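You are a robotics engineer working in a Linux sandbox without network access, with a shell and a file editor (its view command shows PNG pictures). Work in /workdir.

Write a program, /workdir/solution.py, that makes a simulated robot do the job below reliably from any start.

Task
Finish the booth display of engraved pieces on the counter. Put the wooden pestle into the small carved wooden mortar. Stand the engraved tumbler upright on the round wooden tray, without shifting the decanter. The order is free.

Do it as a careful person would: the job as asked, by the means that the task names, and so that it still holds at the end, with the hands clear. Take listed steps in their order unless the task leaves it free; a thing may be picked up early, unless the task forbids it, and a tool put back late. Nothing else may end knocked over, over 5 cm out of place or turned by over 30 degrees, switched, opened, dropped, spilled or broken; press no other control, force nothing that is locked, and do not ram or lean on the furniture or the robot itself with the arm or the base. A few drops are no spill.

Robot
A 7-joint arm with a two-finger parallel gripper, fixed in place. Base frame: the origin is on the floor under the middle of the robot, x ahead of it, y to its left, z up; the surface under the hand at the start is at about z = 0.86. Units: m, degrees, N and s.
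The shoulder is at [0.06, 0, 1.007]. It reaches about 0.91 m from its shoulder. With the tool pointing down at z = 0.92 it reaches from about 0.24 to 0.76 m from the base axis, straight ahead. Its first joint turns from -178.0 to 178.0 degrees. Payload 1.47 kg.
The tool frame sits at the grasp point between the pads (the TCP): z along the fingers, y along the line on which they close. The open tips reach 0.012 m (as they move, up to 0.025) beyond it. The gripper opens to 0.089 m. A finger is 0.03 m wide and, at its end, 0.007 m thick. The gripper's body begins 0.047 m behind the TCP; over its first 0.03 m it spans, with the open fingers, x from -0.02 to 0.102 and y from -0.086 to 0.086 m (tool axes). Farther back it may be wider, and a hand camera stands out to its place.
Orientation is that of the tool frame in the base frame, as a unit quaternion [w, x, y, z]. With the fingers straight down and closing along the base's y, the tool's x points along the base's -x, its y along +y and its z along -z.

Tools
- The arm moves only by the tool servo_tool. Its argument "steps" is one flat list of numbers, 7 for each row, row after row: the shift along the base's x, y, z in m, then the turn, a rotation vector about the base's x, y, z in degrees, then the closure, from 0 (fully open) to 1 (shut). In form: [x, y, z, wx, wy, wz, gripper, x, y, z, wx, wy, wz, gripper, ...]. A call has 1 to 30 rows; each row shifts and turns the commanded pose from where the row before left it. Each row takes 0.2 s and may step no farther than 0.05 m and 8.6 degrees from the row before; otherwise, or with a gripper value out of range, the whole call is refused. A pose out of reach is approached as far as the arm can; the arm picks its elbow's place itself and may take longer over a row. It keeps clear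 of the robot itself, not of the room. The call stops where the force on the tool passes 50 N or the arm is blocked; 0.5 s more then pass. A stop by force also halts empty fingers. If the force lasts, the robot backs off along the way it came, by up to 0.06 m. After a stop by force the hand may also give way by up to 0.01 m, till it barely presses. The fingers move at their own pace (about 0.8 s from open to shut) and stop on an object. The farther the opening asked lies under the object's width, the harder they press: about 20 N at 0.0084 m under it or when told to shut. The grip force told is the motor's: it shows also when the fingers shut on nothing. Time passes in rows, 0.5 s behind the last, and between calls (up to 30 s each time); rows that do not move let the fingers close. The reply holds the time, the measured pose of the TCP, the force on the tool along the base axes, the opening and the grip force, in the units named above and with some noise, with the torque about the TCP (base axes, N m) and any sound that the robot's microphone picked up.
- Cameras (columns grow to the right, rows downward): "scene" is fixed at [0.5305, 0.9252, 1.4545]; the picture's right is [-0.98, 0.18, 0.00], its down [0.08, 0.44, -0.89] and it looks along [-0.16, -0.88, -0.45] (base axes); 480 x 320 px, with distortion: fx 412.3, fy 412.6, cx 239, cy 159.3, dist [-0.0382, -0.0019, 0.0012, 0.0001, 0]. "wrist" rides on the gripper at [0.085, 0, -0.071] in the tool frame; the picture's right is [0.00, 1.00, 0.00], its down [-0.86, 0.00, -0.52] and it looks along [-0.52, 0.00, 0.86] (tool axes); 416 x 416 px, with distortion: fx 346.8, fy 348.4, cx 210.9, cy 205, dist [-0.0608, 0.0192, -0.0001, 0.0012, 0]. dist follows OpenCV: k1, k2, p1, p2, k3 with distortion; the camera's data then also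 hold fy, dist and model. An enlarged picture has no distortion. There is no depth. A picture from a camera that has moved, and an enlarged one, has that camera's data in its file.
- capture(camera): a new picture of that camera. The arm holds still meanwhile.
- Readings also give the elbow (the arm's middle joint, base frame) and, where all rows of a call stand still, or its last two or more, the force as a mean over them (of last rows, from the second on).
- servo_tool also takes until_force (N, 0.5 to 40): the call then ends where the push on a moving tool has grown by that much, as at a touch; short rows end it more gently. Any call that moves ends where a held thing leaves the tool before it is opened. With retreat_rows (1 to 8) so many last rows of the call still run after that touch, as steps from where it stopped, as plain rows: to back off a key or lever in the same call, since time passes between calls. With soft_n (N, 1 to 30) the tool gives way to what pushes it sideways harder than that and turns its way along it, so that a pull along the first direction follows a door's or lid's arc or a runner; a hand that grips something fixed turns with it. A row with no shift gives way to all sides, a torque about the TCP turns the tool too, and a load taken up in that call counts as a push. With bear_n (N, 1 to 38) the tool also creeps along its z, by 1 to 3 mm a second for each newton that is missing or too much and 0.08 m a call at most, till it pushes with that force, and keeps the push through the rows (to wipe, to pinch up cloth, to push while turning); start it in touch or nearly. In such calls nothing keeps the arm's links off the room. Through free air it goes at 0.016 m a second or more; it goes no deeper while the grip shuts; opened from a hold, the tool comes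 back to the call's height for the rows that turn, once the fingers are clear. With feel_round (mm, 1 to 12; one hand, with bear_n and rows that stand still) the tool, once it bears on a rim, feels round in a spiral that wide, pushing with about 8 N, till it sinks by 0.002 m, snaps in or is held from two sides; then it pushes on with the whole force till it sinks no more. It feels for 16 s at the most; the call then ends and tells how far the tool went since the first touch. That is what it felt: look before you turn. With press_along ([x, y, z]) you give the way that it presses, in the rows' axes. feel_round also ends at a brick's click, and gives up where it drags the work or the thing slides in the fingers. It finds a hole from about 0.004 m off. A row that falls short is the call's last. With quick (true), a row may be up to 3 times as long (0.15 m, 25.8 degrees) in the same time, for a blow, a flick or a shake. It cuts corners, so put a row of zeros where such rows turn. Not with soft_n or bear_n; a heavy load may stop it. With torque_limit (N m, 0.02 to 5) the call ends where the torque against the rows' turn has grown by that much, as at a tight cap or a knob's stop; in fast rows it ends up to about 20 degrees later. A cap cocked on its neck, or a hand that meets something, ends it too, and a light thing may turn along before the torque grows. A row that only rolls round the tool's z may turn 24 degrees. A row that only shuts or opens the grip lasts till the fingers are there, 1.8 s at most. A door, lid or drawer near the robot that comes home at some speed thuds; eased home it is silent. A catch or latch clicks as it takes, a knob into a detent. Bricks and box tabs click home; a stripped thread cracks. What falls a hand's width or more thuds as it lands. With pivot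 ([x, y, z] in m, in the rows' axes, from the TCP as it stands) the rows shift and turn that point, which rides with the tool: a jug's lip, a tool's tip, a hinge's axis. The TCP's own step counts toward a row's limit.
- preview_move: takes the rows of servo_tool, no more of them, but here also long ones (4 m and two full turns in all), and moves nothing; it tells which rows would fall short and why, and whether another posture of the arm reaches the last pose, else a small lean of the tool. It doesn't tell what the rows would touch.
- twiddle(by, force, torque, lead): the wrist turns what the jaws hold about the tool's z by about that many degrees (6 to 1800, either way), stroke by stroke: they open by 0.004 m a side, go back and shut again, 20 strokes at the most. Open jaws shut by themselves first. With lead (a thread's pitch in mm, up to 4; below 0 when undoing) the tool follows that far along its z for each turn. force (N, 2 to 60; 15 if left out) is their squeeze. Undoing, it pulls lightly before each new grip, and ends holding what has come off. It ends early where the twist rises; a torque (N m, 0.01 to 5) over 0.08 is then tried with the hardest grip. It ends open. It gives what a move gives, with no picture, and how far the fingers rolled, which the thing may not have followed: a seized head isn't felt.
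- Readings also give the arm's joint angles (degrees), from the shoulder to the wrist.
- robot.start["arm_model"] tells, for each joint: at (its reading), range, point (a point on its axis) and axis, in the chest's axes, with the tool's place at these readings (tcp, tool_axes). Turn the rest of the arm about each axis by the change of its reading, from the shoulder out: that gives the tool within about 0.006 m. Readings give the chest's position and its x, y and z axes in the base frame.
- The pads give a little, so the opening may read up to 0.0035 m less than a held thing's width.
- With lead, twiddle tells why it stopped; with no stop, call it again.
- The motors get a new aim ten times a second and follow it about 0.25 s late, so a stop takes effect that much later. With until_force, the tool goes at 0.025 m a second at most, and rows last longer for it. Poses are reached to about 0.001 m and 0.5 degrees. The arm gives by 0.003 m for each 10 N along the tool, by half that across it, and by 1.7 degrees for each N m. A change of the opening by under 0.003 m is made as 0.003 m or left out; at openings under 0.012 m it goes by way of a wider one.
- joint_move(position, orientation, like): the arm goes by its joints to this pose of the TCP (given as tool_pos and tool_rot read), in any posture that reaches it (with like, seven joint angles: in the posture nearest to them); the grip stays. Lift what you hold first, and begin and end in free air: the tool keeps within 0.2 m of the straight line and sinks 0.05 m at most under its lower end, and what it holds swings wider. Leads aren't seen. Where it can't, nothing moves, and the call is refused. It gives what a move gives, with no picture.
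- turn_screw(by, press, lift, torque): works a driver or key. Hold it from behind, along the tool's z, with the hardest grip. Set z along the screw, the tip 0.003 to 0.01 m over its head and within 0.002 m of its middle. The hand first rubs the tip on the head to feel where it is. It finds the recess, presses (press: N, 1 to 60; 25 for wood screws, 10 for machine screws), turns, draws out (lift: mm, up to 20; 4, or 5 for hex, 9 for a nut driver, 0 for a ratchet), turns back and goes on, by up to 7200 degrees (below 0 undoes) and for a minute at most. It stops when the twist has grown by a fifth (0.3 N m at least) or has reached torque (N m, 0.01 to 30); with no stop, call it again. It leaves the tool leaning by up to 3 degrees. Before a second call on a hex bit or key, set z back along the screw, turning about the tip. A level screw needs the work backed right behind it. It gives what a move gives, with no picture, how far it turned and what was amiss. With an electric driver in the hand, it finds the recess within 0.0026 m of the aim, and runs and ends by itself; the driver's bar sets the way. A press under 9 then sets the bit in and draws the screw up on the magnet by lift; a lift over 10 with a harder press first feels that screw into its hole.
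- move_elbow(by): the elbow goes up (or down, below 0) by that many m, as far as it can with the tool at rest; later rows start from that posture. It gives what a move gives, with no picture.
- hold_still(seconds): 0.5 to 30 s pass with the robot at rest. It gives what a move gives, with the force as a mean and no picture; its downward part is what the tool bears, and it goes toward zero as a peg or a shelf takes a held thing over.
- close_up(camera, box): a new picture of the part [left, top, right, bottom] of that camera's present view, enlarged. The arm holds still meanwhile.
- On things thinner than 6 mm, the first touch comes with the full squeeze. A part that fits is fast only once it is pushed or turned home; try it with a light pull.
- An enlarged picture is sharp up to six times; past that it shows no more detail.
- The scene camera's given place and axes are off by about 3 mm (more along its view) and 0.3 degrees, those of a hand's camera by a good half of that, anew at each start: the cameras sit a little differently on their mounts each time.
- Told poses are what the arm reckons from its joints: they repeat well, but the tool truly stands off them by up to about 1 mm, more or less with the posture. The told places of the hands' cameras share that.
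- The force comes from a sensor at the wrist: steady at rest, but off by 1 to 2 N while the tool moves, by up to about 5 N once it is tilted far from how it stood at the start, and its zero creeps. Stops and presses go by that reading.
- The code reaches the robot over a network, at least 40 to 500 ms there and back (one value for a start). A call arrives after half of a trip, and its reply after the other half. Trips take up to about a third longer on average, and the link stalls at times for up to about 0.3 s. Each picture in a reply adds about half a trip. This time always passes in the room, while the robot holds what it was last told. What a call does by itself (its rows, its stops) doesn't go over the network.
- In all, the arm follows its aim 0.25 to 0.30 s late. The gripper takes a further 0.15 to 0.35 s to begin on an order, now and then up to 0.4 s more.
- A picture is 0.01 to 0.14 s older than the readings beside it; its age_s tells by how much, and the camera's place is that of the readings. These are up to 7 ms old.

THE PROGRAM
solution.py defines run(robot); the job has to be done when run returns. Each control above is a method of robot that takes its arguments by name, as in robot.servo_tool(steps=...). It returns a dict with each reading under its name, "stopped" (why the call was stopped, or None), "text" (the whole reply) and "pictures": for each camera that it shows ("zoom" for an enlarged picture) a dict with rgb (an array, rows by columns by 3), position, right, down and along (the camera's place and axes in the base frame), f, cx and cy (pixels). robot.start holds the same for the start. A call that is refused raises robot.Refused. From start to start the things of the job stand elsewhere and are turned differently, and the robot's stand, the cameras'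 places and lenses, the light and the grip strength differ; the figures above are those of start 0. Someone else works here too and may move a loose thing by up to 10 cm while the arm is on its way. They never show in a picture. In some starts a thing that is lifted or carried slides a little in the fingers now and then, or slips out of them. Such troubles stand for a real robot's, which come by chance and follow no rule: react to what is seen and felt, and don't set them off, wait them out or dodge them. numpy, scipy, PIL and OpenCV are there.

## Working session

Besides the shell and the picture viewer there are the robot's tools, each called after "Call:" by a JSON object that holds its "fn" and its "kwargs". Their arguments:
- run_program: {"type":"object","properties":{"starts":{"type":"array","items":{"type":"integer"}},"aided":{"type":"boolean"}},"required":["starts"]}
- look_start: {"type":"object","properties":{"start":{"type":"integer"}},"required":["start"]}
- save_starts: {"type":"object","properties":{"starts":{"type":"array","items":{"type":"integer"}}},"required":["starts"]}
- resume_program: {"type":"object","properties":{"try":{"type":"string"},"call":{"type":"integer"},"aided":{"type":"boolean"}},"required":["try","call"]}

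Start 0 reads:
time_s: 0.0
tool_pos: [0.3818, 0.0877, 1.2028]
tool_rot: [0.002, 0.001, 1.0, 0.0]
ft_force: [0.0, 0.0, 0.0]
wrist_torque: [0.0, 0.0, 0.0]
gripper_width: 0.0888
gripper_force: 0.1
joint angles: [84.7, -35.5, -40.2, 97.6, -23.6, 109.3, -138.1]
elbow: [0.0809, -0.1398, 1.269]
chest position: [-0.0001, 0.0001, 1.007]
chest axes: [[1.0, -0.0002, 0.0], [0.0002, 1.0, 0.0], [0.0, 0.0, 1.0]]
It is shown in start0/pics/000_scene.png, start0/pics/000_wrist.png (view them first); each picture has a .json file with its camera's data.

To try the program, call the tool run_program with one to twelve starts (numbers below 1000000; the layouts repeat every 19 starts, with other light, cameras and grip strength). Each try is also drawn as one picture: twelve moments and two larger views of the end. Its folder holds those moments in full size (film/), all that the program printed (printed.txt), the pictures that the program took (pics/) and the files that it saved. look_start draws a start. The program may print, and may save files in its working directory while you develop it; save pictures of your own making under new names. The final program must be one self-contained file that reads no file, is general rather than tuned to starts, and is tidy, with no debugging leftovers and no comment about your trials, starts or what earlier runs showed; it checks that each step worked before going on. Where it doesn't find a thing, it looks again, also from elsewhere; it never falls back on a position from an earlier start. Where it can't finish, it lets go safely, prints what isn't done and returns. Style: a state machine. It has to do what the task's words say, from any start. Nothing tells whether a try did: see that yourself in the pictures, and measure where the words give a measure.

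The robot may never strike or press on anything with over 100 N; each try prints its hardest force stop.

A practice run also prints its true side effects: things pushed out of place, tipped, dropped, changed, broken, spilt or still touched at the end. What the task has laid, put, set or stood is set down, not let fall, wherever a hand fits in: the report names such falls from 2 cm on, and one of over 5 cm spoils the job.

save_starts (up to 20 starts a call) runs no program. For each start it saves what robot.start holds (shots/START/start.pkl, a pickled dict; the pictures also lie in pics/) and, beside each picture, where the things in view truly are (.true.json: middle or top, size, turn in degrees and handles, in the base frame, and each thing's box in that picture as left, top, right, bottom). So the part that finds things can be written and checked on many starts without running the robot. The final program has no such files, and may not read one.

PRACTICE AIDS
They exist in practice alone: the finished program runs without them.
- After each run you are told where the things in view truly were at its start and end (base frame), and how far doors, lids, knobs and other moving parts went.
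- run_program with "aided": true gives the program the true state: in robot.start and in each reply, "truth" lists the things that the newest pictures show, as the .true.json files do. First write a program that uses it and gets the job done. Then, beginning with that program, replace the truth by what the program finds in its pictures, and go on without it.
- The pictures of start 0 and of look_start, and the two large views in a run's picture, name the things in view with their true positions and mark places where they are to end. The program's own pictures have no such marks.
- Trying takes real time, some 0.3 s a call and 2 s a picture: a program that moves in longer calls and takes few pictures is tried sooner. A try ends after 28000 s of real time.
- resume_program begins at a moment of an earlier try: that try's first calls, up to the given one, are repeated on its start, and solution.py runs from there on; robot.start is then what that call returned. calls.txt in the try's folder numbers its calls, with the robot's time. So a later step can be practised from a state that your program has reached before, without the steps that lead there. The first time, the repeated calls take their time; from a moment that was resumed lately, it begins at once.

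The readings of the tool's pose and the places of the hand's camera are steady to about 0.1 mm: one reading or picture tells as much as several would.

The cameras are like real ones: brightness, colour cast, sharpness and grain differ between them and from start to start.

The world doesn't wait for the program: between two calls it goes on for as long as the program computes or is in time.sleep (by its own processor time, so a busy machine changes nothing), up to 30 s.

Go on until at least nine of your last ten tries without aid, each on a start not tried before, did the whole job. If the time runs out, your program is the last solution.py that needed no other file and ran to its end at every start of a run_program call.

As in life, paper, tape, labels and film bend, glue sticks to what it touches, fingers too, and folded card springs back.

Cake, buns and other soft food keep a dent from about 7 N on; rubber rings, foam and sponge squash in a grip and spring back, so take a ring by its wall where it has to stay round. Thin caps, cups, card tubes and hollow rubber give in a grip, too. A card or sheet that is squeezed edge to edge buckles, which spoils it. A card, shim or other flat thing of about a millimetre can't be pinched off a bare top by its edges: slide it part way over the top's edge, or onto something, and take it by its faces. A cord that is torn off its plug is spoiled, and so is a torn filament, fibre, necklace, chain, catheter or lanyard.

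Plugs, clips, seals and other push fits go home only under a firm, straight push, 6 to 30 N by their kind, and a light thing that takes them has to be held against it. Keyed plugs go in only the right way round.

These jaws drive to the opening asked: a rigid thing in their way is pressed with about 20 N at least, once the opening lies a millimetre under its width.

```bash
cd /workdir; ls -laR . | head -50; cat start0/pics/*.json; nproc; python3 -c "import cv2, scipy, numpy; print(cv2.__version__, scipy.__version__, numpy.__version__)"
```

```text
.:
total 16
drwxr-xr-x  4 agent agent 4096 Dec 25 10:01 .
drwxr-xr-x 22 root  root  4096 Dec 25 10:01 ..
drwxr-xr-x  2 agent agent 4096 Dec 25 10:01 pics
drwxr-xr-x  3 agent agent 4096 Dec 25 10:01 start0

./pics:
total 8
drwxr-xr-x 2 agent agent 4096 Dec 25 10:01 .
drwxr-xr-x 4 agent agent 4096 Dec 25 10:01 ..

./start0:
total 12
drwxr-xr-x 3 agent agent 4096 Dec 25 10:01 .
drwxr-xr-x 4 agent agent 4096 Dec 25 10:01 ..
drwxr-xr-x 2 agent agent 4096 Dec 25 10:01 pics

./start0/pics:
total 504
drwxr-xr-x 2 agent agent   4096 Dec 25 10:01 .
drwxr-xr-x 3 agent agent   4096 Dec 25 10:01 ..
-rw-r--r-- 1 agent agent    275 Jan  1  1970 000_scene.json
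-rw-r--r-- 1 agent agent 249302 Jan  1  1970 000_scene.png
-rw-r--r-- 1 agent agent    274 Jan  1  1970 000_wrist.json
-rw-r--r-- 1 agent agent 248814 Jan  1  1970 000_wrist.png
{"position": [0.5305, 0.9252, 1.4545], "right": [-0.9831, 0.1833, 0.0], "down": [0.082, 0.4397, -0.8944], "along": [-0.164, -0.8793, -0.4472], "f": 412.3, "cx": 239.0, "cy": 159.3, "fy": 412.6, "dist": [-0.0382, -0.0019, 0.0012, 0.0001, 0], "model": "radial", "age_s": 0.032}{"position": [0.2962, 0.0868, 1.272], "right": [0.0013, 1.0, -0.0003], "down": [0.8543, -0.001, 0.5198], "along": [0.5198, -0.0009, -0.8543], "f": 346.8, "cx": 210.9, "cy": 205.0, "fy": 348.4, "dist": [-0.0608, 0.0192, -0.0001, 0.0012, 0], "model": "radial", "age_s": 0.044}2
4.12.0 1.16.1 2.3.5
```

View /workdir/start0/pics/000_scene.png

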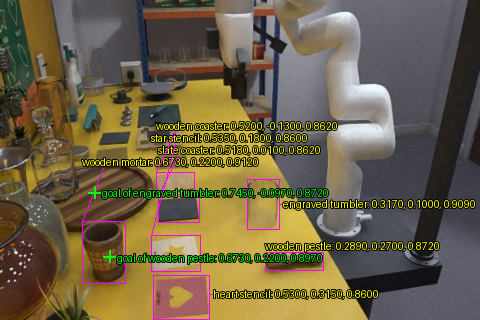

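View /workdir/start0/pics/000_wrist.png

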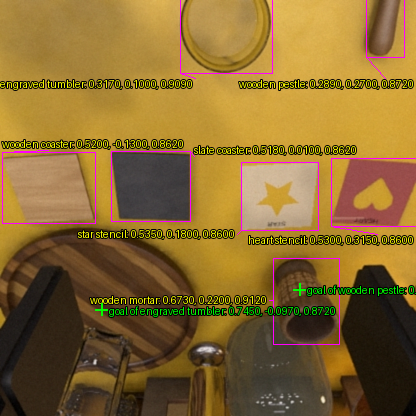

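Call:
{"fn": "save_starts", "kwargs": {"starts": [0,1,2,3,4,5,6,7,8,9,10,11,12,13,14,15,16,17,18]}}

```text
shots/0: start.pkl, pics/000_scene.true.json, pics/000_wrist.true.json
shots/1: start.pkl, pics/000_scene.true.json, pics/000_wrist.true.json
shots/2: start.pkl, pics/000_scene.true.json, pics/000_wrist.true.json
shots/3: start.pkl, pics/000_scene.true.json, pics/000_wrist.true.json
shots/4: start.pkl, pics/000_scene.true.json, pics/000_wrist.true.json
shots/5: start.pkl, pics/000_scene.true.json, pics/000_wrist.true.json
shots/6: start.pkl, pics/000_scene.true.json, pics/000_wrist.true.json
shots/7: start.pkl, pics/000_scene.true.json, pics/000_wrist.true.json
shots/8: start.pkl, pics/000_scene.true.json, pics/000_wrist.true.json
shots/9: start.pkl, pics/000_scene.true.json, pics/000_wrist.true.json
shots/10: start.pkl, pics/000_scene.true.json, pics/000_wrist.true.json
shots/11: start.pkl, pics/000_scene.true.json, pics/000_wrist.true.json
shots/12: start.pkl, pics/000_scene.true.json, pics/000_wrist.true.json
shots/13: start.pkl, pics/000_scene.true.json, pics/000_wrist.true.json
shots/14: start.pkl, pics/000_scene.true.json, pics/000_wrist.true.json
shots/15: start.pkl, pics/000_scene.true.json, pics/000_wrist.true.json
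shots/16: start.pkl, pics/000_scene.true.json, pics/000_wrist.true.json
shots/17: start.pkl, pics/000_scene.true.json, pics/000_wrist.true.json
shots/18: start.pkl, pics/000_scene.true.json, pics/000_wrist.true.json
```

```bash
cd /workdir; ls shots/0 shots/0/pics; cat shots/0/pics/*.true.json; python3 -c "
import pickle
d=pickle.load(open('shots/0/start.pkl','rb'))
for k,v in d.items():
    if k=='pictures':
        for c,p in v.items(): print(c,{a:(b if a!='rgb' else b.shape) for a,b in p.items()})
    else: print(k,repr(v))
"
```

```text
shots/0:
pics
start.pkl

shots/0/pics:
000_scene.json
000_scene.png
000_scene.true.json
000_wrist.json
000_wrist.png
000_wrist.true.json
{"time_s": 0.0, "things": [{"name": "wooden pestle", "centre": [0.289, 0.27, 0.872], "size": [0.024, 0.024, 0.122], "yaw": -90.0, "tilt": 90, "foot_top_z": [0.86, 0.884], "box": [265, 252, 323, 270]}, {"name": "wooden mortar", "centre": [0.673, 0.22, 0.912], "size": [0.078, 0.076, 0.104], "yaw": -41.0, "tilt": 0, "foot_top_z": [0.86, 0.964], "box": [82, 221, 125, 283]}, {"name": "engraved tumbler", "centre": [0.317, 0.1, 0.909], "size": [0.074, 0.074, 0.098], "yaw": 73.0, "tilt": 0, "foot_top_z": [0.86, 0.958], "box": [247, 179, 279, 229]}, {"name": "wooden tray", "top": [0.745, -0.097, 0.872], "size": [0.2, 0.2], "yaw": -90.0}, {"name": "slate coaster", "centre": [0.518, 0.01, 0.862], "size": [0.1, 0.1, 0.005], "yaw": -92.0, "tilt": 0, "foot_top_z": [0.86, 0.865], "box": [158, 196, 199, 222]}, {"name": "star stencil", "centre": [0.535, 0.18, 0.86], "size": [0.1, 0.1, 0.0], "yaw": -87.0, "tilt": 0, "foot_top_z": [0.86, 0.86], "box": [151, 235, 200, 271]}, {"name": "wooden coaster", "centre": [0.52, -0.13, 0.862], "size": [0.1, 0.1, 0.005], "yaw": -87.0, "tilt": 0, "foot_top_z": [0.86, 0.865], "box":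 [156, 172, 194, 194]}, {"name": "heart stencil", "centre": [0.53, 0.315, 0.86], "size": [0.1, 0.1, 0.0], "yaw": -94.0, "tilt": 0, "foot_top_z": [0.86, 0.86], "box": [153, 275, 209, 319]}]}{"time_s": 0.0, "things": [{"name": "wooden pestle", "centre": [0.289, 0.27, 0.872], "size": [0.024, 0.024, 0.122], "yaw": -90.0, "tilt": 90, "foot_top_z": [0.86, 0.884], "box": [366, -11, 404, 57]}, {"name": "wooden mortar", "centre": [0.673, 0.22, 0.912], "size": [0.078, 0.076, 0.104], "yaw": -41.0, "tilt": 0, "foot_top_z": [0.86, 0.964], "box": [273, 258, 339, 344]}, {"name": "engraved tumbler", "centre": [0.317, 0.1, 0.909], "size": [0.074, 0.074, 0.098], "yaw": 73.0, "tilt": 0, "foot_top_z": [0.86, 0.958], "box": [180, -12, 272, 73]}, {"name": "wooden tray", "top": [0.745, -0.097, 0.872], "size": [0.2, 0.2], "yaw": -90.0}, {"name": "slate coaster", "centre": [0.518, 0.01, 0.862], "size": [0.1, 0.1, 0.005], "yaw": -92.0, "tilt": 0, "foot_top_z": [0.86, 0.865], "box": [111, 151, 190, 221]}, {"name": "star stencil", "centre": [0.535, 0.18, 0.86], "size": [0.1, 0.1, 0.0], "yaw": -87.0, "tilt": 0, "foot_top_z": [0.86, 0.86], "box": [241, 162, 318, 230]}, {"name": "wooden coaster", "centre": [0.52, -0.13, 0.862], "size": [0.1, 0.1, 0.005], "yaw": -87.0, "tilt": 0, "foot_top_z": [0.86, 0.865], "box": [2, 152, 95, 223]}, {"name": "heart stencil", "centre": [0.53, 0.315, 0.86], "size": [0.1, 0.1, 0.0], "yaw": -94.0, "tilt": 0, "foot_top_z": [0.86, 0.86], "box": [331, 158, 423, 226]}]}stopped None
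text 'time_s: 0.0\ntool_pos: [0.3818, 0.0877, 1.2028]\ntool_rot: [0.002, 0.001, 1.0, 0.0]\nft_force: [0.0, 0.0, 0.0]\nwrist_torque: [0.0, 0.0, 0.0]\ngripper_width: 0.0888\ngripper_force: 0.1\njoint angles: [84.7, -35.5, -40.2, 97.6, -23.6, 109.3, -138.1]\nelbow: [0.0809, -0.1398, 1.269]\nchest position: [-0.0001, 0.0001, 1.007]\nchest axes: [[1.0, -0.0002, 0.0], [0.0002, 1.0, 0.0], [0.0, 0.0, 1.0]]'
time_s 0.0
tool_pos [0.3818, 0.0877, 1.2028]
tool_rot [0.002, 0.001, 1.0, 0.0]
ft_force [0.0, 0.0, 0.0]
wrist_torque [0.0, 0.0, 0.0]
gripper_width 0.0888
gripper_force 0.1
joint angles [84.7, -35.5, -40.2, 97.6, -23.6, 109.3, -138.1]
elbow [0.0809, -0.1398, 1.269]
chest position [-0.0001, 0.0001, 1.007]
chest axes [[1.0, -0.0002, 0.0], [0.0002, 1.0, 0.0], [0.0, 0.0, 1.0]]
scene {'position': array([0.5305, 0.9252, 1.4545]), 'right': array([-0.9831,  0.1833,  0.    ]), 'down': array([ 0.082 ,  0.4397, -0.8944]), 'along': array([-0.164 , -0.8793, -0.4472]), 'f': 412.3, 'cx': 239.0, 'cy': 159.3, 'fy': 412.6, 'dist': array([-0.0382, -0.0019,  0.0012,  0.0001,  0.    ]), 'model': 'radial', 'age_s': 0.032, 'rgb': (320, 480, 3)}
wrist {'position': array([0.2962, 0.0868, 1.272 ]), 'right': array([ 1.3e-03,  1.0e+00, -3.0e-04]), 'down': array([ 0.8543, -0.001 ,  0.5198]), 'along': array([ 0.5198, -0.0009, -0.8543]), 'f': 346.8, 'cx': 210.9, 'cy': 205.0, 'fy': 348.4, 'dist': array([-0.0608,  0.0192, -0.0001,  0.0012,  0.    ]), 'model': 'radial', 'age_s': 0.044, 'rgb': (416, 416, 3)}
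arm_model {'at': [84.68, -35.54, -40.24, 97.61, -23.56, 109.26, -138.06], 'range': [[-175.0, 175.0], [-116.0, 118.0], [-175.0, 175.0], [-3.0, 181.0], [-175.0, 175.0], [-95.0, 178.0], [-175.0, 175.0]], 'point': [[0.06, 0.0, 0.0], [0.06, 0.0, 0.0], [0.0442, -0.1696, 0.2384], [0.081, -0.1403, 0.2617], [0.3244, 0.0369, 0.4425], [0.3244, 0.0369, 0.4425], [0.3812, 0.0876, 0.3457]], 'axis': [[0.0, 0.0, 1.0], [-0.9957, 0.0928, 0.0], [-0.0539, -0.5788, 0.8137], [-0.7113, 0.5942, 0.3755], [0.7018, 0.6303, 0.3321], [-0.6678, 0.7444, -0.0016], [0.0028, 0.0003, -1.0]], 'slides': [False, False, False, False, False, False, False], 'tcp': [0.3817, 0.0877, 0.1959], 'tool_axes': [[-1.0, 0.0009, -0.0028], [0.0009, 1.0, 0.0003], [0.0028, 0.0003, -1.0]]}
```

```bash
cd /workdir; mkdir -p v; cat > mont.py <<'E'
import pickle,numpy as np,cv2
for cam,nc in(('scene',4),('wrist',5)):
    ims=[]
    for s in range(19):
        d=pickle.load(open(f'shots/{s}/start.pkl','rb'))
        im=d['pictures'][cam]['rgb'][:,:,::-1].copy()
        cv2.putText(im,str(s),(5,20),0,0.7,(255,255,255),2)
        ims.append(im)
    ims.append(ims[0]*0)
    rows=[np.hstack(ims[i:i+nc]) for i in range(0,20,nc)]
    cv2.imwrite(f'v/m_{cam}.png',np.vstack(rows))
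E
python3 mont.py
```

```text
(no output)
```

View /workdir/v/m_scene.png

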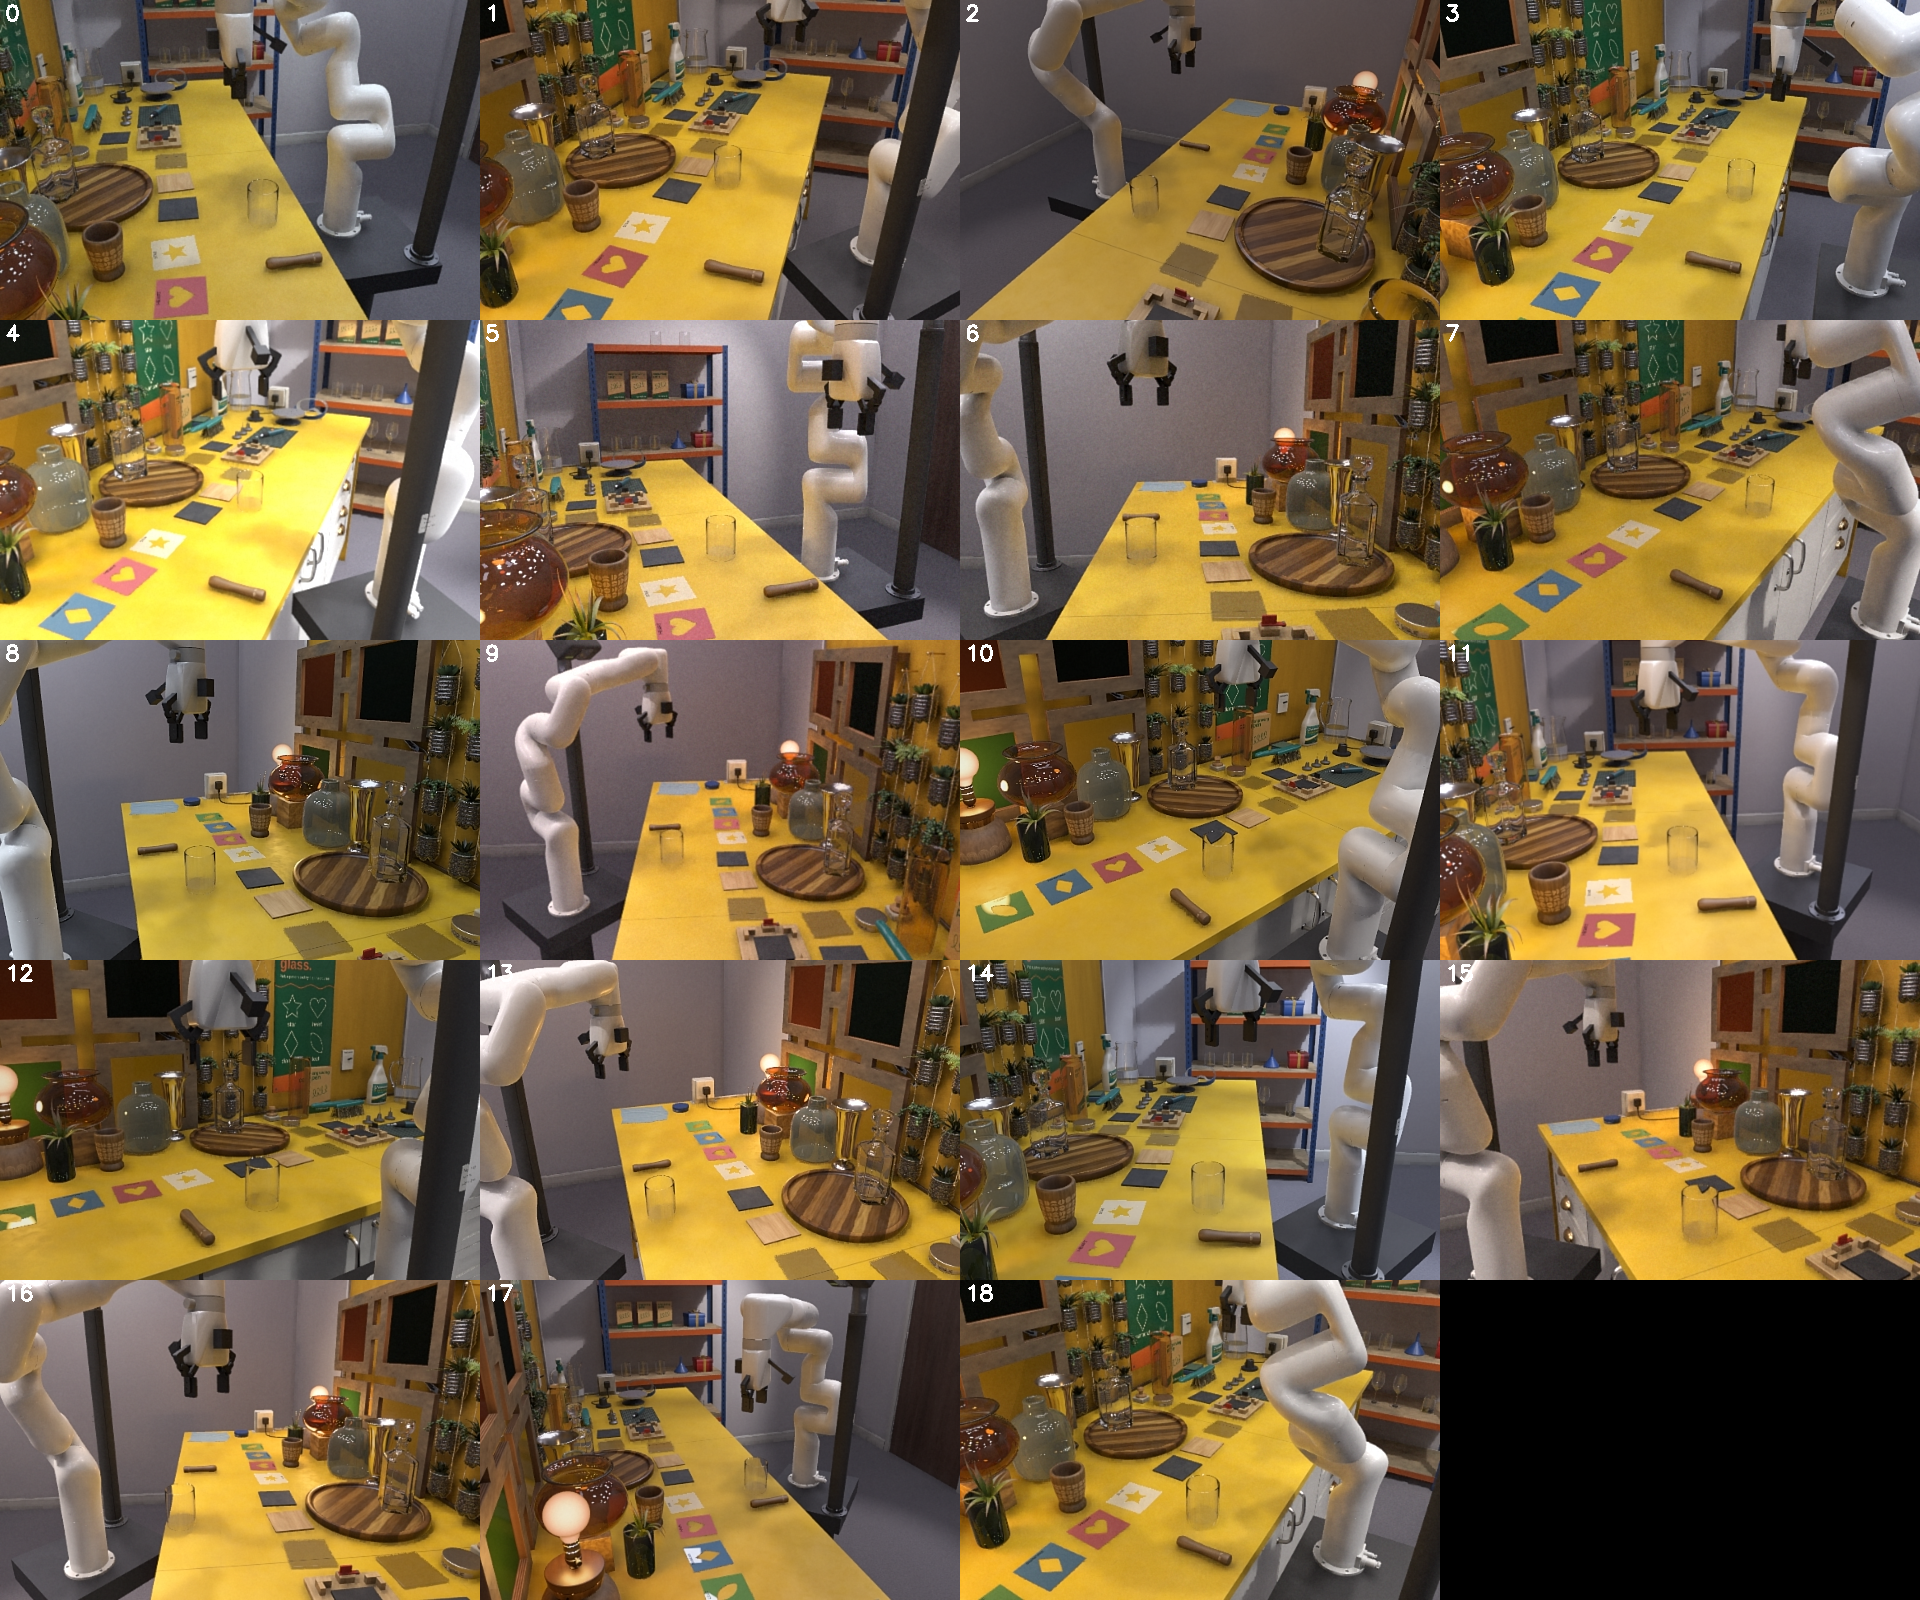

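View /workdir/v/m_wrist.png

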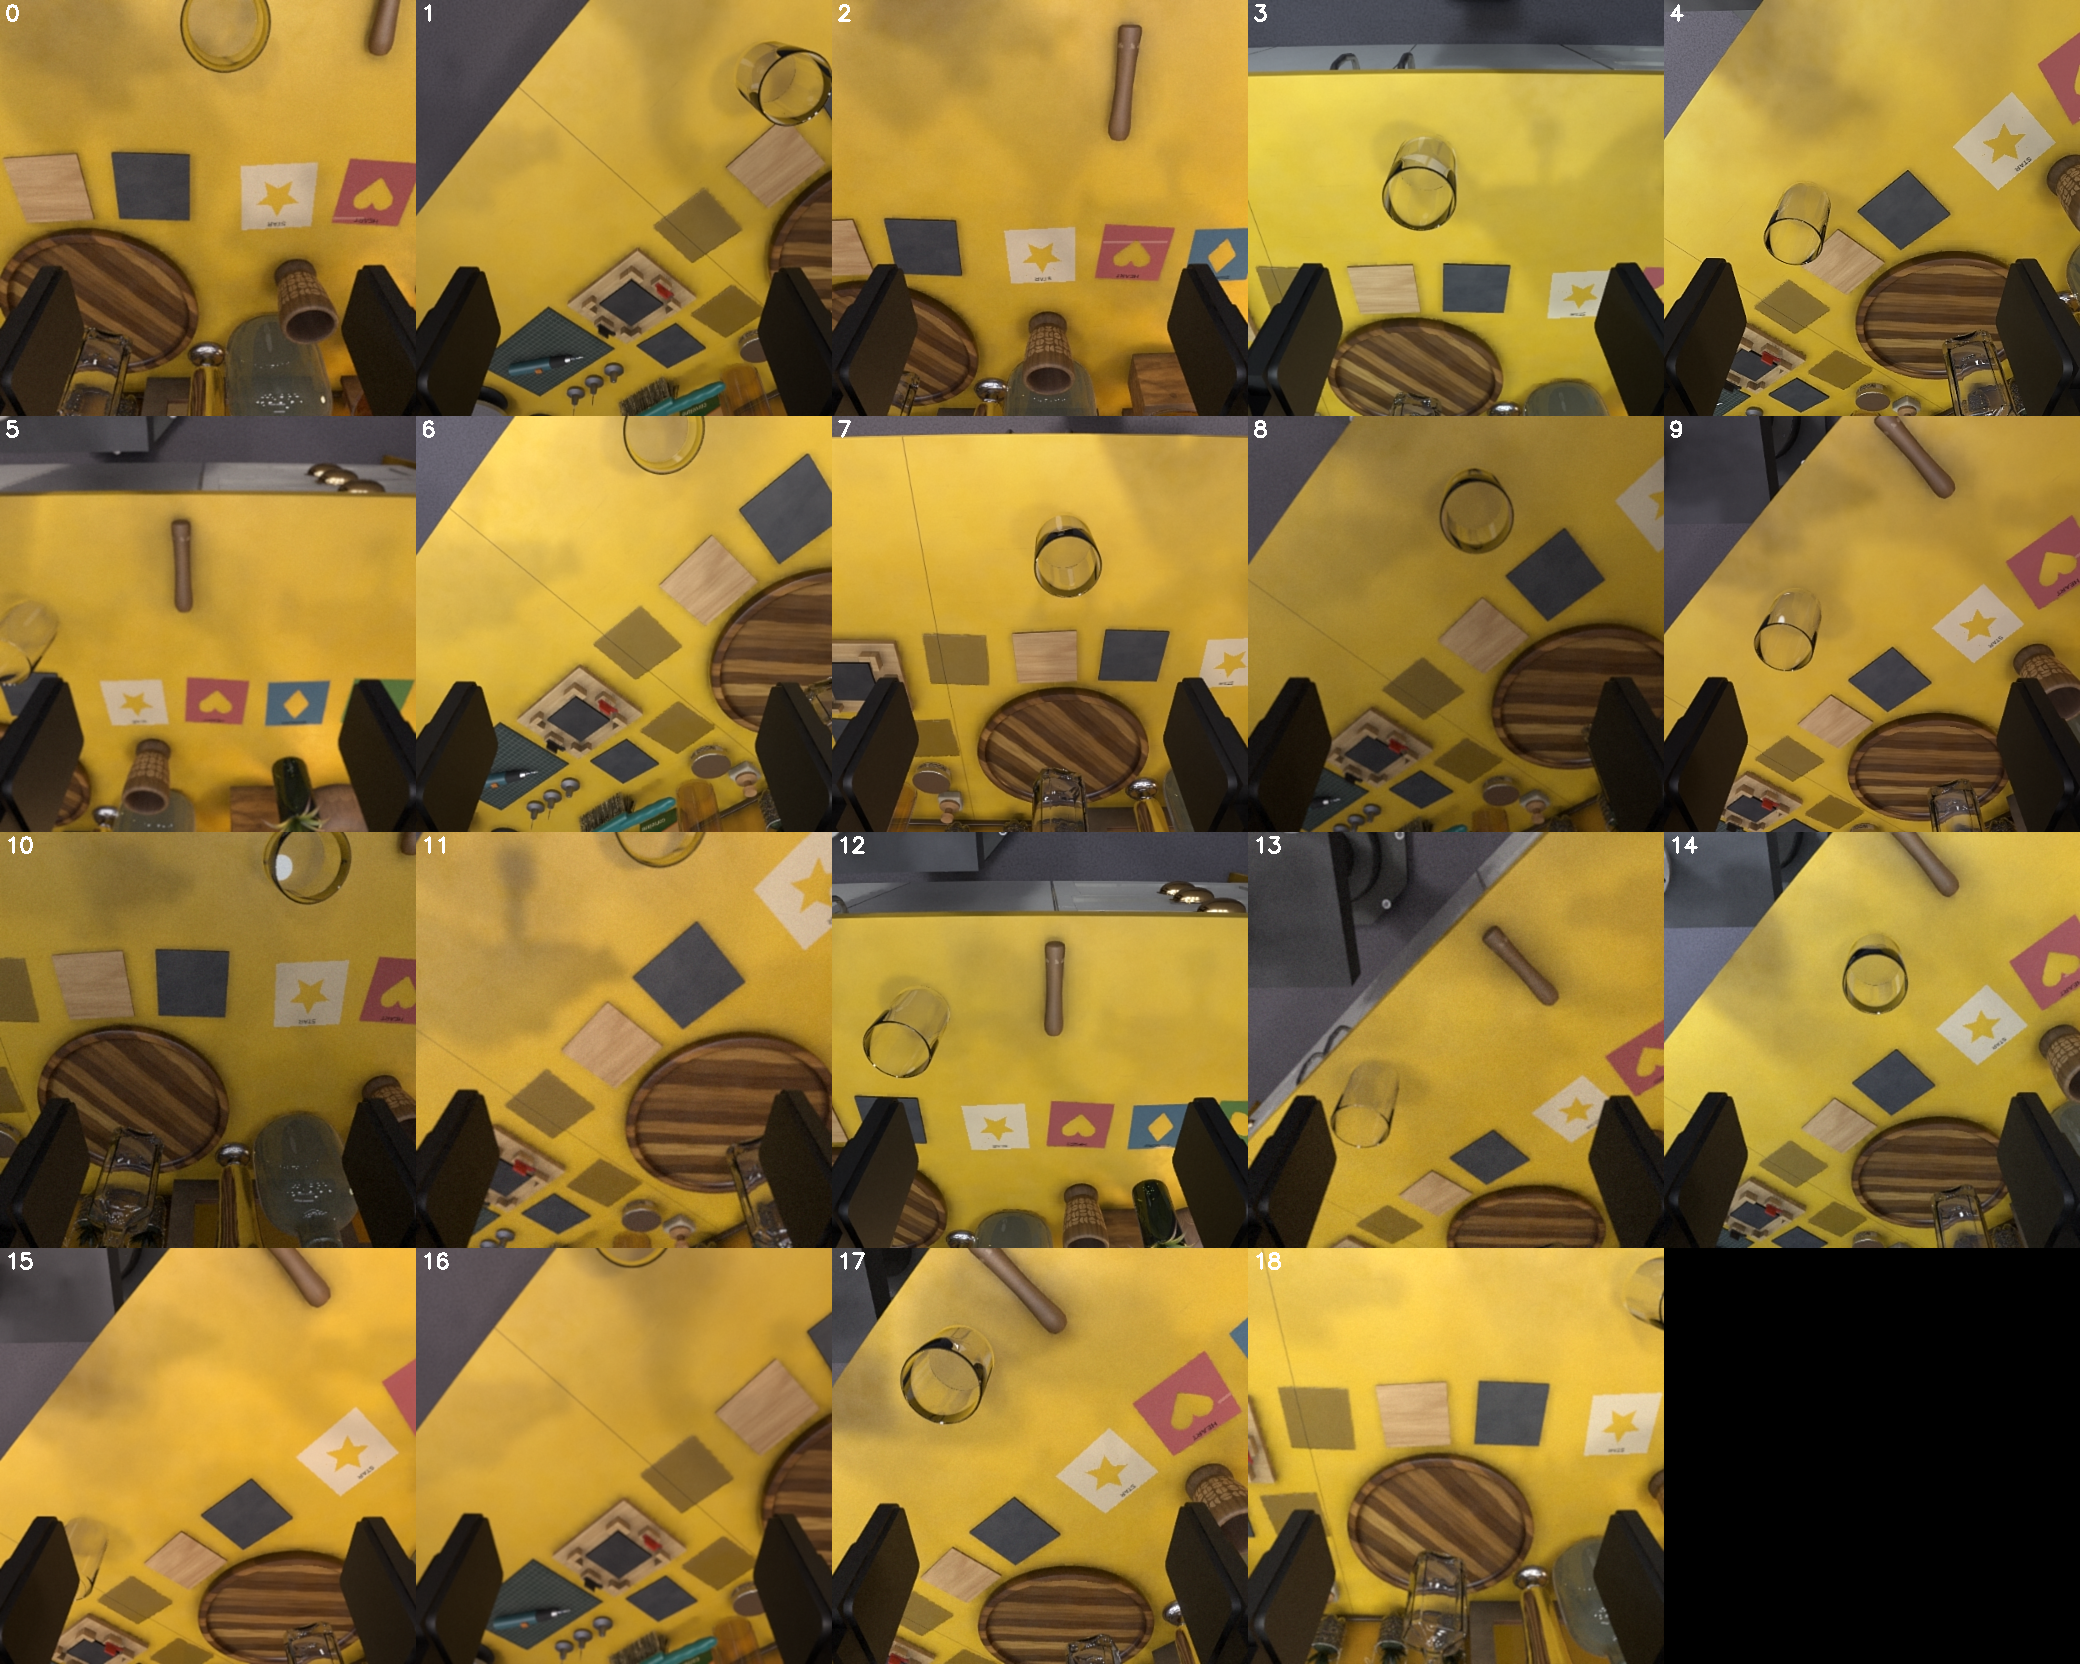

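```bash
cd /workdir; python3 -c "
import json,pickle
for s in range(19):
    d=pickle.load(open(f'shots/{s}/start.pkl','rb'))
    T={}
    for c in ('scene','wrist'):
        for t in json.load(open(f'shots/{s}/pics/000_{c}.true.json'))['things']: T[t['name']]=t
    print(s,d['tool_pos'],d['tool_rot'],d['pictures']['scene']['position'],d['joint angles'],d['chest position'])
    for n,t in T.items():
        if 'coaster' in n or 'stencil' in n: continue
        print('    ',n,t.get('centre',t.get('top')),t['size'],t['yaw'],t.get('tilt'),t.get('foot_top_z'))
"
```

```text
0 [0.3818, 0.0877, 1.2028] [0.002, 0.001, 1.0, 0.0] [0.5305 0.9252 1.4545] [84.7, -35.5, -40.2, 97.6, -23.6, 109.3, -138.1] [-0.0001, 0.0001, 1.007]
     wooden pestle [0.289, 0.27, 0.872] [0.024, 0.024, 0.122] -90.0 90 [0.86, 0.884]
     wooden mortar [0.673, 0.22, 0.912] [0.078, 0.076, 0.104] -41.0 0 [0.86, 0.964]
     engraved tumbler [0.317, 0.1, 0.909] [0.074, 0.074, 0.098] 73.0 0 [0.86, 0.958]
     wooden tray [0.745, -0.097, 0.872] [0.2, 0.2] -90.0 None None
1 [0.3779, 0.1028, 1.2366] [0.0, 0.0, 1.0, 0.0] [-0.4922  0.7427  1.4548] [85.4, -29.6, -40.5, 88.7, -20.4, 113.2, -139.5] [-0.0001, -0.0001, 1.0071]
     wooden pestle [0.049, 0.431, 0.872] [0.024, 0.024, 0.122] -45.0 90 [0.86, 0.884]
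     wooden mortar [0.355, 0.657, 0.912] [0.078, 0.076, 0.104] 56.0 0 [0.86, 0.964]
     engraved tumbler [0.37, 0.269, 0.909] [0.074, 0.074, 0.098] -20.0 0 [0.86, 0.958]
     wooden tray [0.631, 0.494, 0.872] [0.2, 0.2] -45.0 None None
     glass tile [0.601, 0.212, 0.862] [0.1, 0.1, 0.005] -47.0 0 [0.86, 0.865]
2 [0.293, 0.1306, 1.1869] [0.0, 0.0, 1.0, -0.001] [ 0.7797 -0.843   1.426 ] [56.8, -36.7, -15.1, 110.7, -9.3, 104.9, -137.7] [-0.0001, -0.0001, 1.0072]
     wooden pestle [0.289, 0.22, 0.872] [0.024, 0.024, 0.122] -90.0 90 [0.86, 0.884]
     wooden mortar [0.681, 0.14, 0.912] [0.078, 0.076, 0.104] 172.0 0 [0.86, 0.964]
     engraved tumbler [0.335, -0.2, 0.909] [0.074, 0.074, 0.098] 15.0 0 [0.86, 0.958]
     wooden tray [0.745, -0.147, 0.872] [0.2, 0.2] -90.0 None None
3 [0.3146, -0.0609, 1.1836] [0.0, 0.0, 1.0, 0.001] [0.2138 0.8971 1.4248] [-81.9, -50.0, 30.6, 110.2, 25.2, 113.5, 129.5] [-0.0, -0.0, 1.0069]
     wooden pestle [0.389, 0.22, 0.872] [0.024, 0.024, 0.122] -90.0 90 [0.86, 0.884]
     wooden mortar [0.81, 0.278, 0.912] [0.078, 0.076, 0.104] -90.0 0 [0.86, 0.964]
     engraved tumbler [0.403, -0.104, 0.909] [0.074, 0.074, 0.098] 19.0 0 [0.86, 0.958]
     wooden tray [0.845, -0.147, 0.872] [0.2, 0.2] -90.0 None None
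4 [0.2342, 0.3278, 1.2304] [0.0, -0.001, 1.0, 0.0] [-0.5116  0.626   1.4008] [61.0, -12.2, 0.7, 85.4, 0.2, 106.7, -118.3] [0.0001, -0.0001, 1.007]
     wooden pestle [0.084, 0.395, 0.872] [0.024, 0.024, 0.122] -45.0 90 [0.86, 0.884]
     wooden mortar [0.366, 0.608, 0.912] [0.078, 0.076, 0.104] -31.0 0 [0.86, 0.964]
     engraved tumbler [0.414, 0.227, 0.909] [0.074, 0.074, 0.098] 70.0 0 [0.86, 0.958]
     wooden tray [0.666, 0.458, 0.872] [0.2, 0.2] -45.0 None None
5 [0.2013, 0.3074, 1.213] [0.0, 0.0, 1.0, 0.0] [0.6666 0.9709 1.3045] [65.1, -19.9, 0.2, 95.7, 0.1, 104.3, -114.8] [-0.0002, -0.0, 1.0068]
     wooden pestle [0.289, 0.27, 0.872] [0.024, 0.024, 0.122] -90.0 90 [0.86, 0.884]
     wooden mortar [0.651, 0.201, 0.912] [0.078, 0.076, 0.104] 4.0 0 [0.86, 0.964]
     engraved tumbler [0.374, 0.051, 0.909] [0.074, 0.074, 0.098] -132.0 0 [0.86, 0.958]
     wooden tray [0.745, -0.097, 0.872] [0.2, 0.2] -90.0 None None
6 [0.371, 0.1961, 1.2424] [0.0, 0.0, 1.0, 0.001] [ 0.984  -0.3024  1.2244] [57.5, -12.5, -19.9, 82.6, -4.5, 109.1, -143.4] [-0.0001, -0.0002, 1.007]
     wooden pestle [0.049, 0.431, 0.872] [0.024, 0.024, 0.122] -45.0 90 [0.86, 0.884]
     wooden mortar [0.351, 0.688, 0.912] [0.078, 0.076, 0.104] -132.0 0 [0.86, 0.964]
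     engraved tumbler [0.3, 0.229, 0.909] [0.074, 0.074, 0.098] 86.0 0 [0.86, 0.958]
     wooden tray [0.631, 0.494, 0.872] [0.2, 0.2] -45.0 None None
     glass tile [0.601, 0.212, 0.862] [0.1, 0.1, 0.005] -47.0 0 [0.86, 0.865]
7 [0.3674, -0.1351, 1.2372] [0.0, 0.0, 1.0, 0.0] [0.0201 0.8464 1.419 ] [-115.8, -41.9, 44.6, 86.3, 33.4, 121.5, 119.4] [-0.0001, -0.0001, 1.007]
     wooden pestle [0.389, 0.27, 0.872] [0.024, 0.024, 0.122] -90.0 90 [0.86, 0.884]
     wooden mortar [0.81, 0.328, 0.912] [0.078, 0.076, 0.104] -90.0 0 [0.86, 0.964]
     engraved tumbler [0.426, -0.107, 0.909] [0.074, 0.074, 0.098] 75.0 0 [0.86, 0.958]
     wooden tray [0.845, -0.097, 0.872] [0.2, 0.2] -90.0 None None
8 [0.2792, 0.2744, 1.2352] [0.0, 0.0, 1.0, 0.0] [ 0.7474 -0.4304  1.3041] [49.5, -15.4, 1.3, 87.6, 0.4, 107.8, -129.1] [-0.0002, 0.0001, 1.007]
     wooden pestle [0.049, 0.431, 0.872] [0.024, 0.024, 0.122] -45.0 90 [0.86, 0.884]
     wooden mortar [0.262, 0.719, 0.912] [0.078, 0.076, 0.104] 148.0 0 [0.86, 0.964]
     engraved tumbler [0.288, 0.292, 0.909] [0.074, 0.074, 0.098] 12.0 0 [0.86, 0.958]
     wooden tray [0.631, 0.494, 0.872] [0.2, 0.2] -45.0 None None
9 [0.0927, 0.3801, 1.2348] [0.001, -0.002, 1.0, 0.001] [ 1.1513 -0.5508  1.4892] [83.8, -9.9, 1.1, 82.4, 0.1, 107.4, -95.3] [0.0, -0.0001, 1.007]
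     wooden pestle [0.049, 0.431, 0.872] [0.024, 0.024, 0.122] -45.0 90 [0.86, 0.884]
     wooden mortar [0.349, 0.641, 0.912] [0.078, 0.076, 0.104] -90.0 0 [0.86, 0.964]
     engraved tumbler [0.258, 0.27, 0.909] [0.074, 0.074, 0.098] -11.0 0 [0.86, 0.958]
     wooden tray [0.631, 0.494, 0.872] [0.2, 0.2] -45.0 None None
10 [0.4141, 0.0393, 1.2502] [0.0, 0.0, 1.0, -0.001] [-0.2573  0.6722  1.4288] [76.3, -23.0, -46.5, 81.3, -18.2, 114.0, -155.4] [-0.0, 0.0002, 1.0068]
     wooden pestle [0.289, 0.27, 0.872] [0.024, 0.024, 0.122] -90.0 90 [0.86, 0.884]
     wooden mortar [0.71, 0.328, 0.912] [0.078, 0.076, 0.104] -90.0 0 [0.86, 0.964]
     engraved tumbler [0.355, 0.134, 0.909] [0.074, 0.074, 0.098] -58.0 0 [0.86, 0.958]
     wooden tray [0.745, -0.097, 0.872] [0.2, 0.2] -90.0 None None
11 [0.2816, 0.3673, 1.1938] [0.0, 0.0, 1.0, 0.0] [-0.3705  1.0931  1.3561] [57.8, -4.4, 1.0, 84.1, 0.1, 100.3, -121.2] [-0.0001, -0.0001, 1.0069]
     wooden pestle [0.013, 0.466, 0.872] [0.024, 0.024, 0.122] -45.0 90 [0.86, 0.884]
     wooden mortar [0.266, 0.709, 0.912] [0.078, 0.076, 0.104] 155.0 0 [0.86, 0.964]
     engraved tumbler [0.189, 0.393, 0.909] [0.074, 0.074, 0.098] -121.0 0 [0.86, 0.958]
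     wooden tray [0.595, 0.529, 0.872] [0.2, 0.2] -45.0 None None
     glass stopper [0.658, 0.583, 1.087] [0.049, 0.049, 0.064] -65.0 0 [1.055, 1.119]
12 [0.2001, 0.3062, 1.1989] [0.0, 0.0, 1.0, 0.0] [-0.3794  0.6162  1.2737] [63.3, -21.4, 1.5, 99.4, 0.6, 102.0, -115.2] [-0.0, 0.0002, 1.0071]
     wooden pestle [0.289, 0.32, 0.872] [0.024, 0.024, 0.122] -90.0 90 [0.86, 0.884]
     wooden mortar [0.71, 0.378, 0.912] [0.078, 0.076, 0.104] -90.0 0 [0.86, 0.964]
     engraved tumbler [0.32, 0.147, 0.909] [0.074, 0.074, 0.098] -145.0 0 [0.86, 0.958]
     wooden tray [0.745, -0.047, 0.872] [0.2, 0.2] -90.0 None None
13 [0.0277, 0.3905, 1.1933] [0.0, 0.0, 1.0, 0.0] [ 0.7588 -0.397   1.4346] [93.8, -11.7, 0.7, 91.7, 0.1, 100.0, -85.4] [-0.0, 0.0001, 1.007]
     wooden pestle [0.084, 0.466, 0.872] [0.024, 0.024, 0.122] -45.0 90 [0.86, 0.884]
     wooden mortar [0.394, 0.714, 0.912] [0.078, 0.076, 0.104] -153.0 0 [0.86, 0.964]
     engraved tumbler [0.257, 0.268, 0.909] [0.074, 0.074, 0.098] 79.0 0 [0.86, 0.958]
     wooden tray [0.666, 0.529, 0.872] [0.2, 0.2] -45.0 None None
14 [0.1122, 0.3748, 1.2483] [-0.001, 0.004, 1.0, 0.0] [-0.4537  0.9114  1.336 ] [81.3, -8.7, 0.5, 78.7, 0.2, 110.1, -97.7] [0.0, -0.0, 1.0072]
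     wooden pestle [0.049, 0.431, 0.872] [0.024, 0.024, 0.122] -45.0 90 [0.86, 0.884]
     wooden mortar [0.312, 0.668, 0.912] [0.078, 0.076, 0.104] 32.0 0 [0.86, 0.964]
     engraved tumbler [0.177, 0.377, 0.909] [0.074, 0.074, 0.098] 59.0 0 [0.86, 0.958]
     wooden tray [0.631, 0.494, 0.872] [0.2, 0.2] -45.0 None None
15 [0.1248, 0.3536, 1.1953] [0.0, 0.0, 1.0, 0.0] [ 0.6018 -0.5226  1.2789] [79.0, -17.6, 0.5, 96.9, 0.1, 100.7, -100.5] [-0.0, -0.0001, 1.0069]
     wooden pestle [0.049, 0.431, 0.872] [0.024, 0.024, 0.122] -45.0 90 [0.86, 0.884]
     wooden mortar [0.306, 0.694, 0.912] [0.078, 0.076, 0.104] 49.0 0 [0.86, 0.964]
     engraved tumbler [0.431, 0.156, 0.909] [0.074, 0.074, 0.098] -53.0 0 [0.86, 0.958]
     wooden tray [0.631, 0.494, 0.872] [0.2, 0.2] -45.0 None None
16 [0.3582, 0.1587, 1.213] [0.0, 0.0, 1.0, 0.0] [ 0.8444 -0.3455  1.289 ] [71.3, -24.4, -28.9, 95.3, -12.0, 106.0, -138.7] [-0.0, -0.0001, 1.0071]
     wooden pestle [0.013, 0.466, 0.872] [0.024, 0.024, 0.122] -45.0 90 [0.86, 0.884]
     wooden mortar [0.237, 0.742, 0.912] [0.078, 0.076, 0.104] -47.0 0 [0.86, 0.964]
     engraved tumbler [0.25, 0.162, 0.909] [0.074, 0.074, 0.098] 3.0 0 [0.86, 0.958]
     wooden tray [0.595, 0.529, 0.872] [0.2, 0.2] -45.0 None None
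     glass tile [0.566, 0.248, 0.862] [0.1, 0.1, 0.005] -47.0 0 [0.86, 0.865]Traceback (most recent call last):
  File "<string>", line 11, in <module>
    print('    ',n,t.get('centre',t.get('top')),t['size'],t['yaw'],t.get('tilt'),t.get('foot_top_z'))
                                                ~^^^^^^^^
KeyError: 'size'
```

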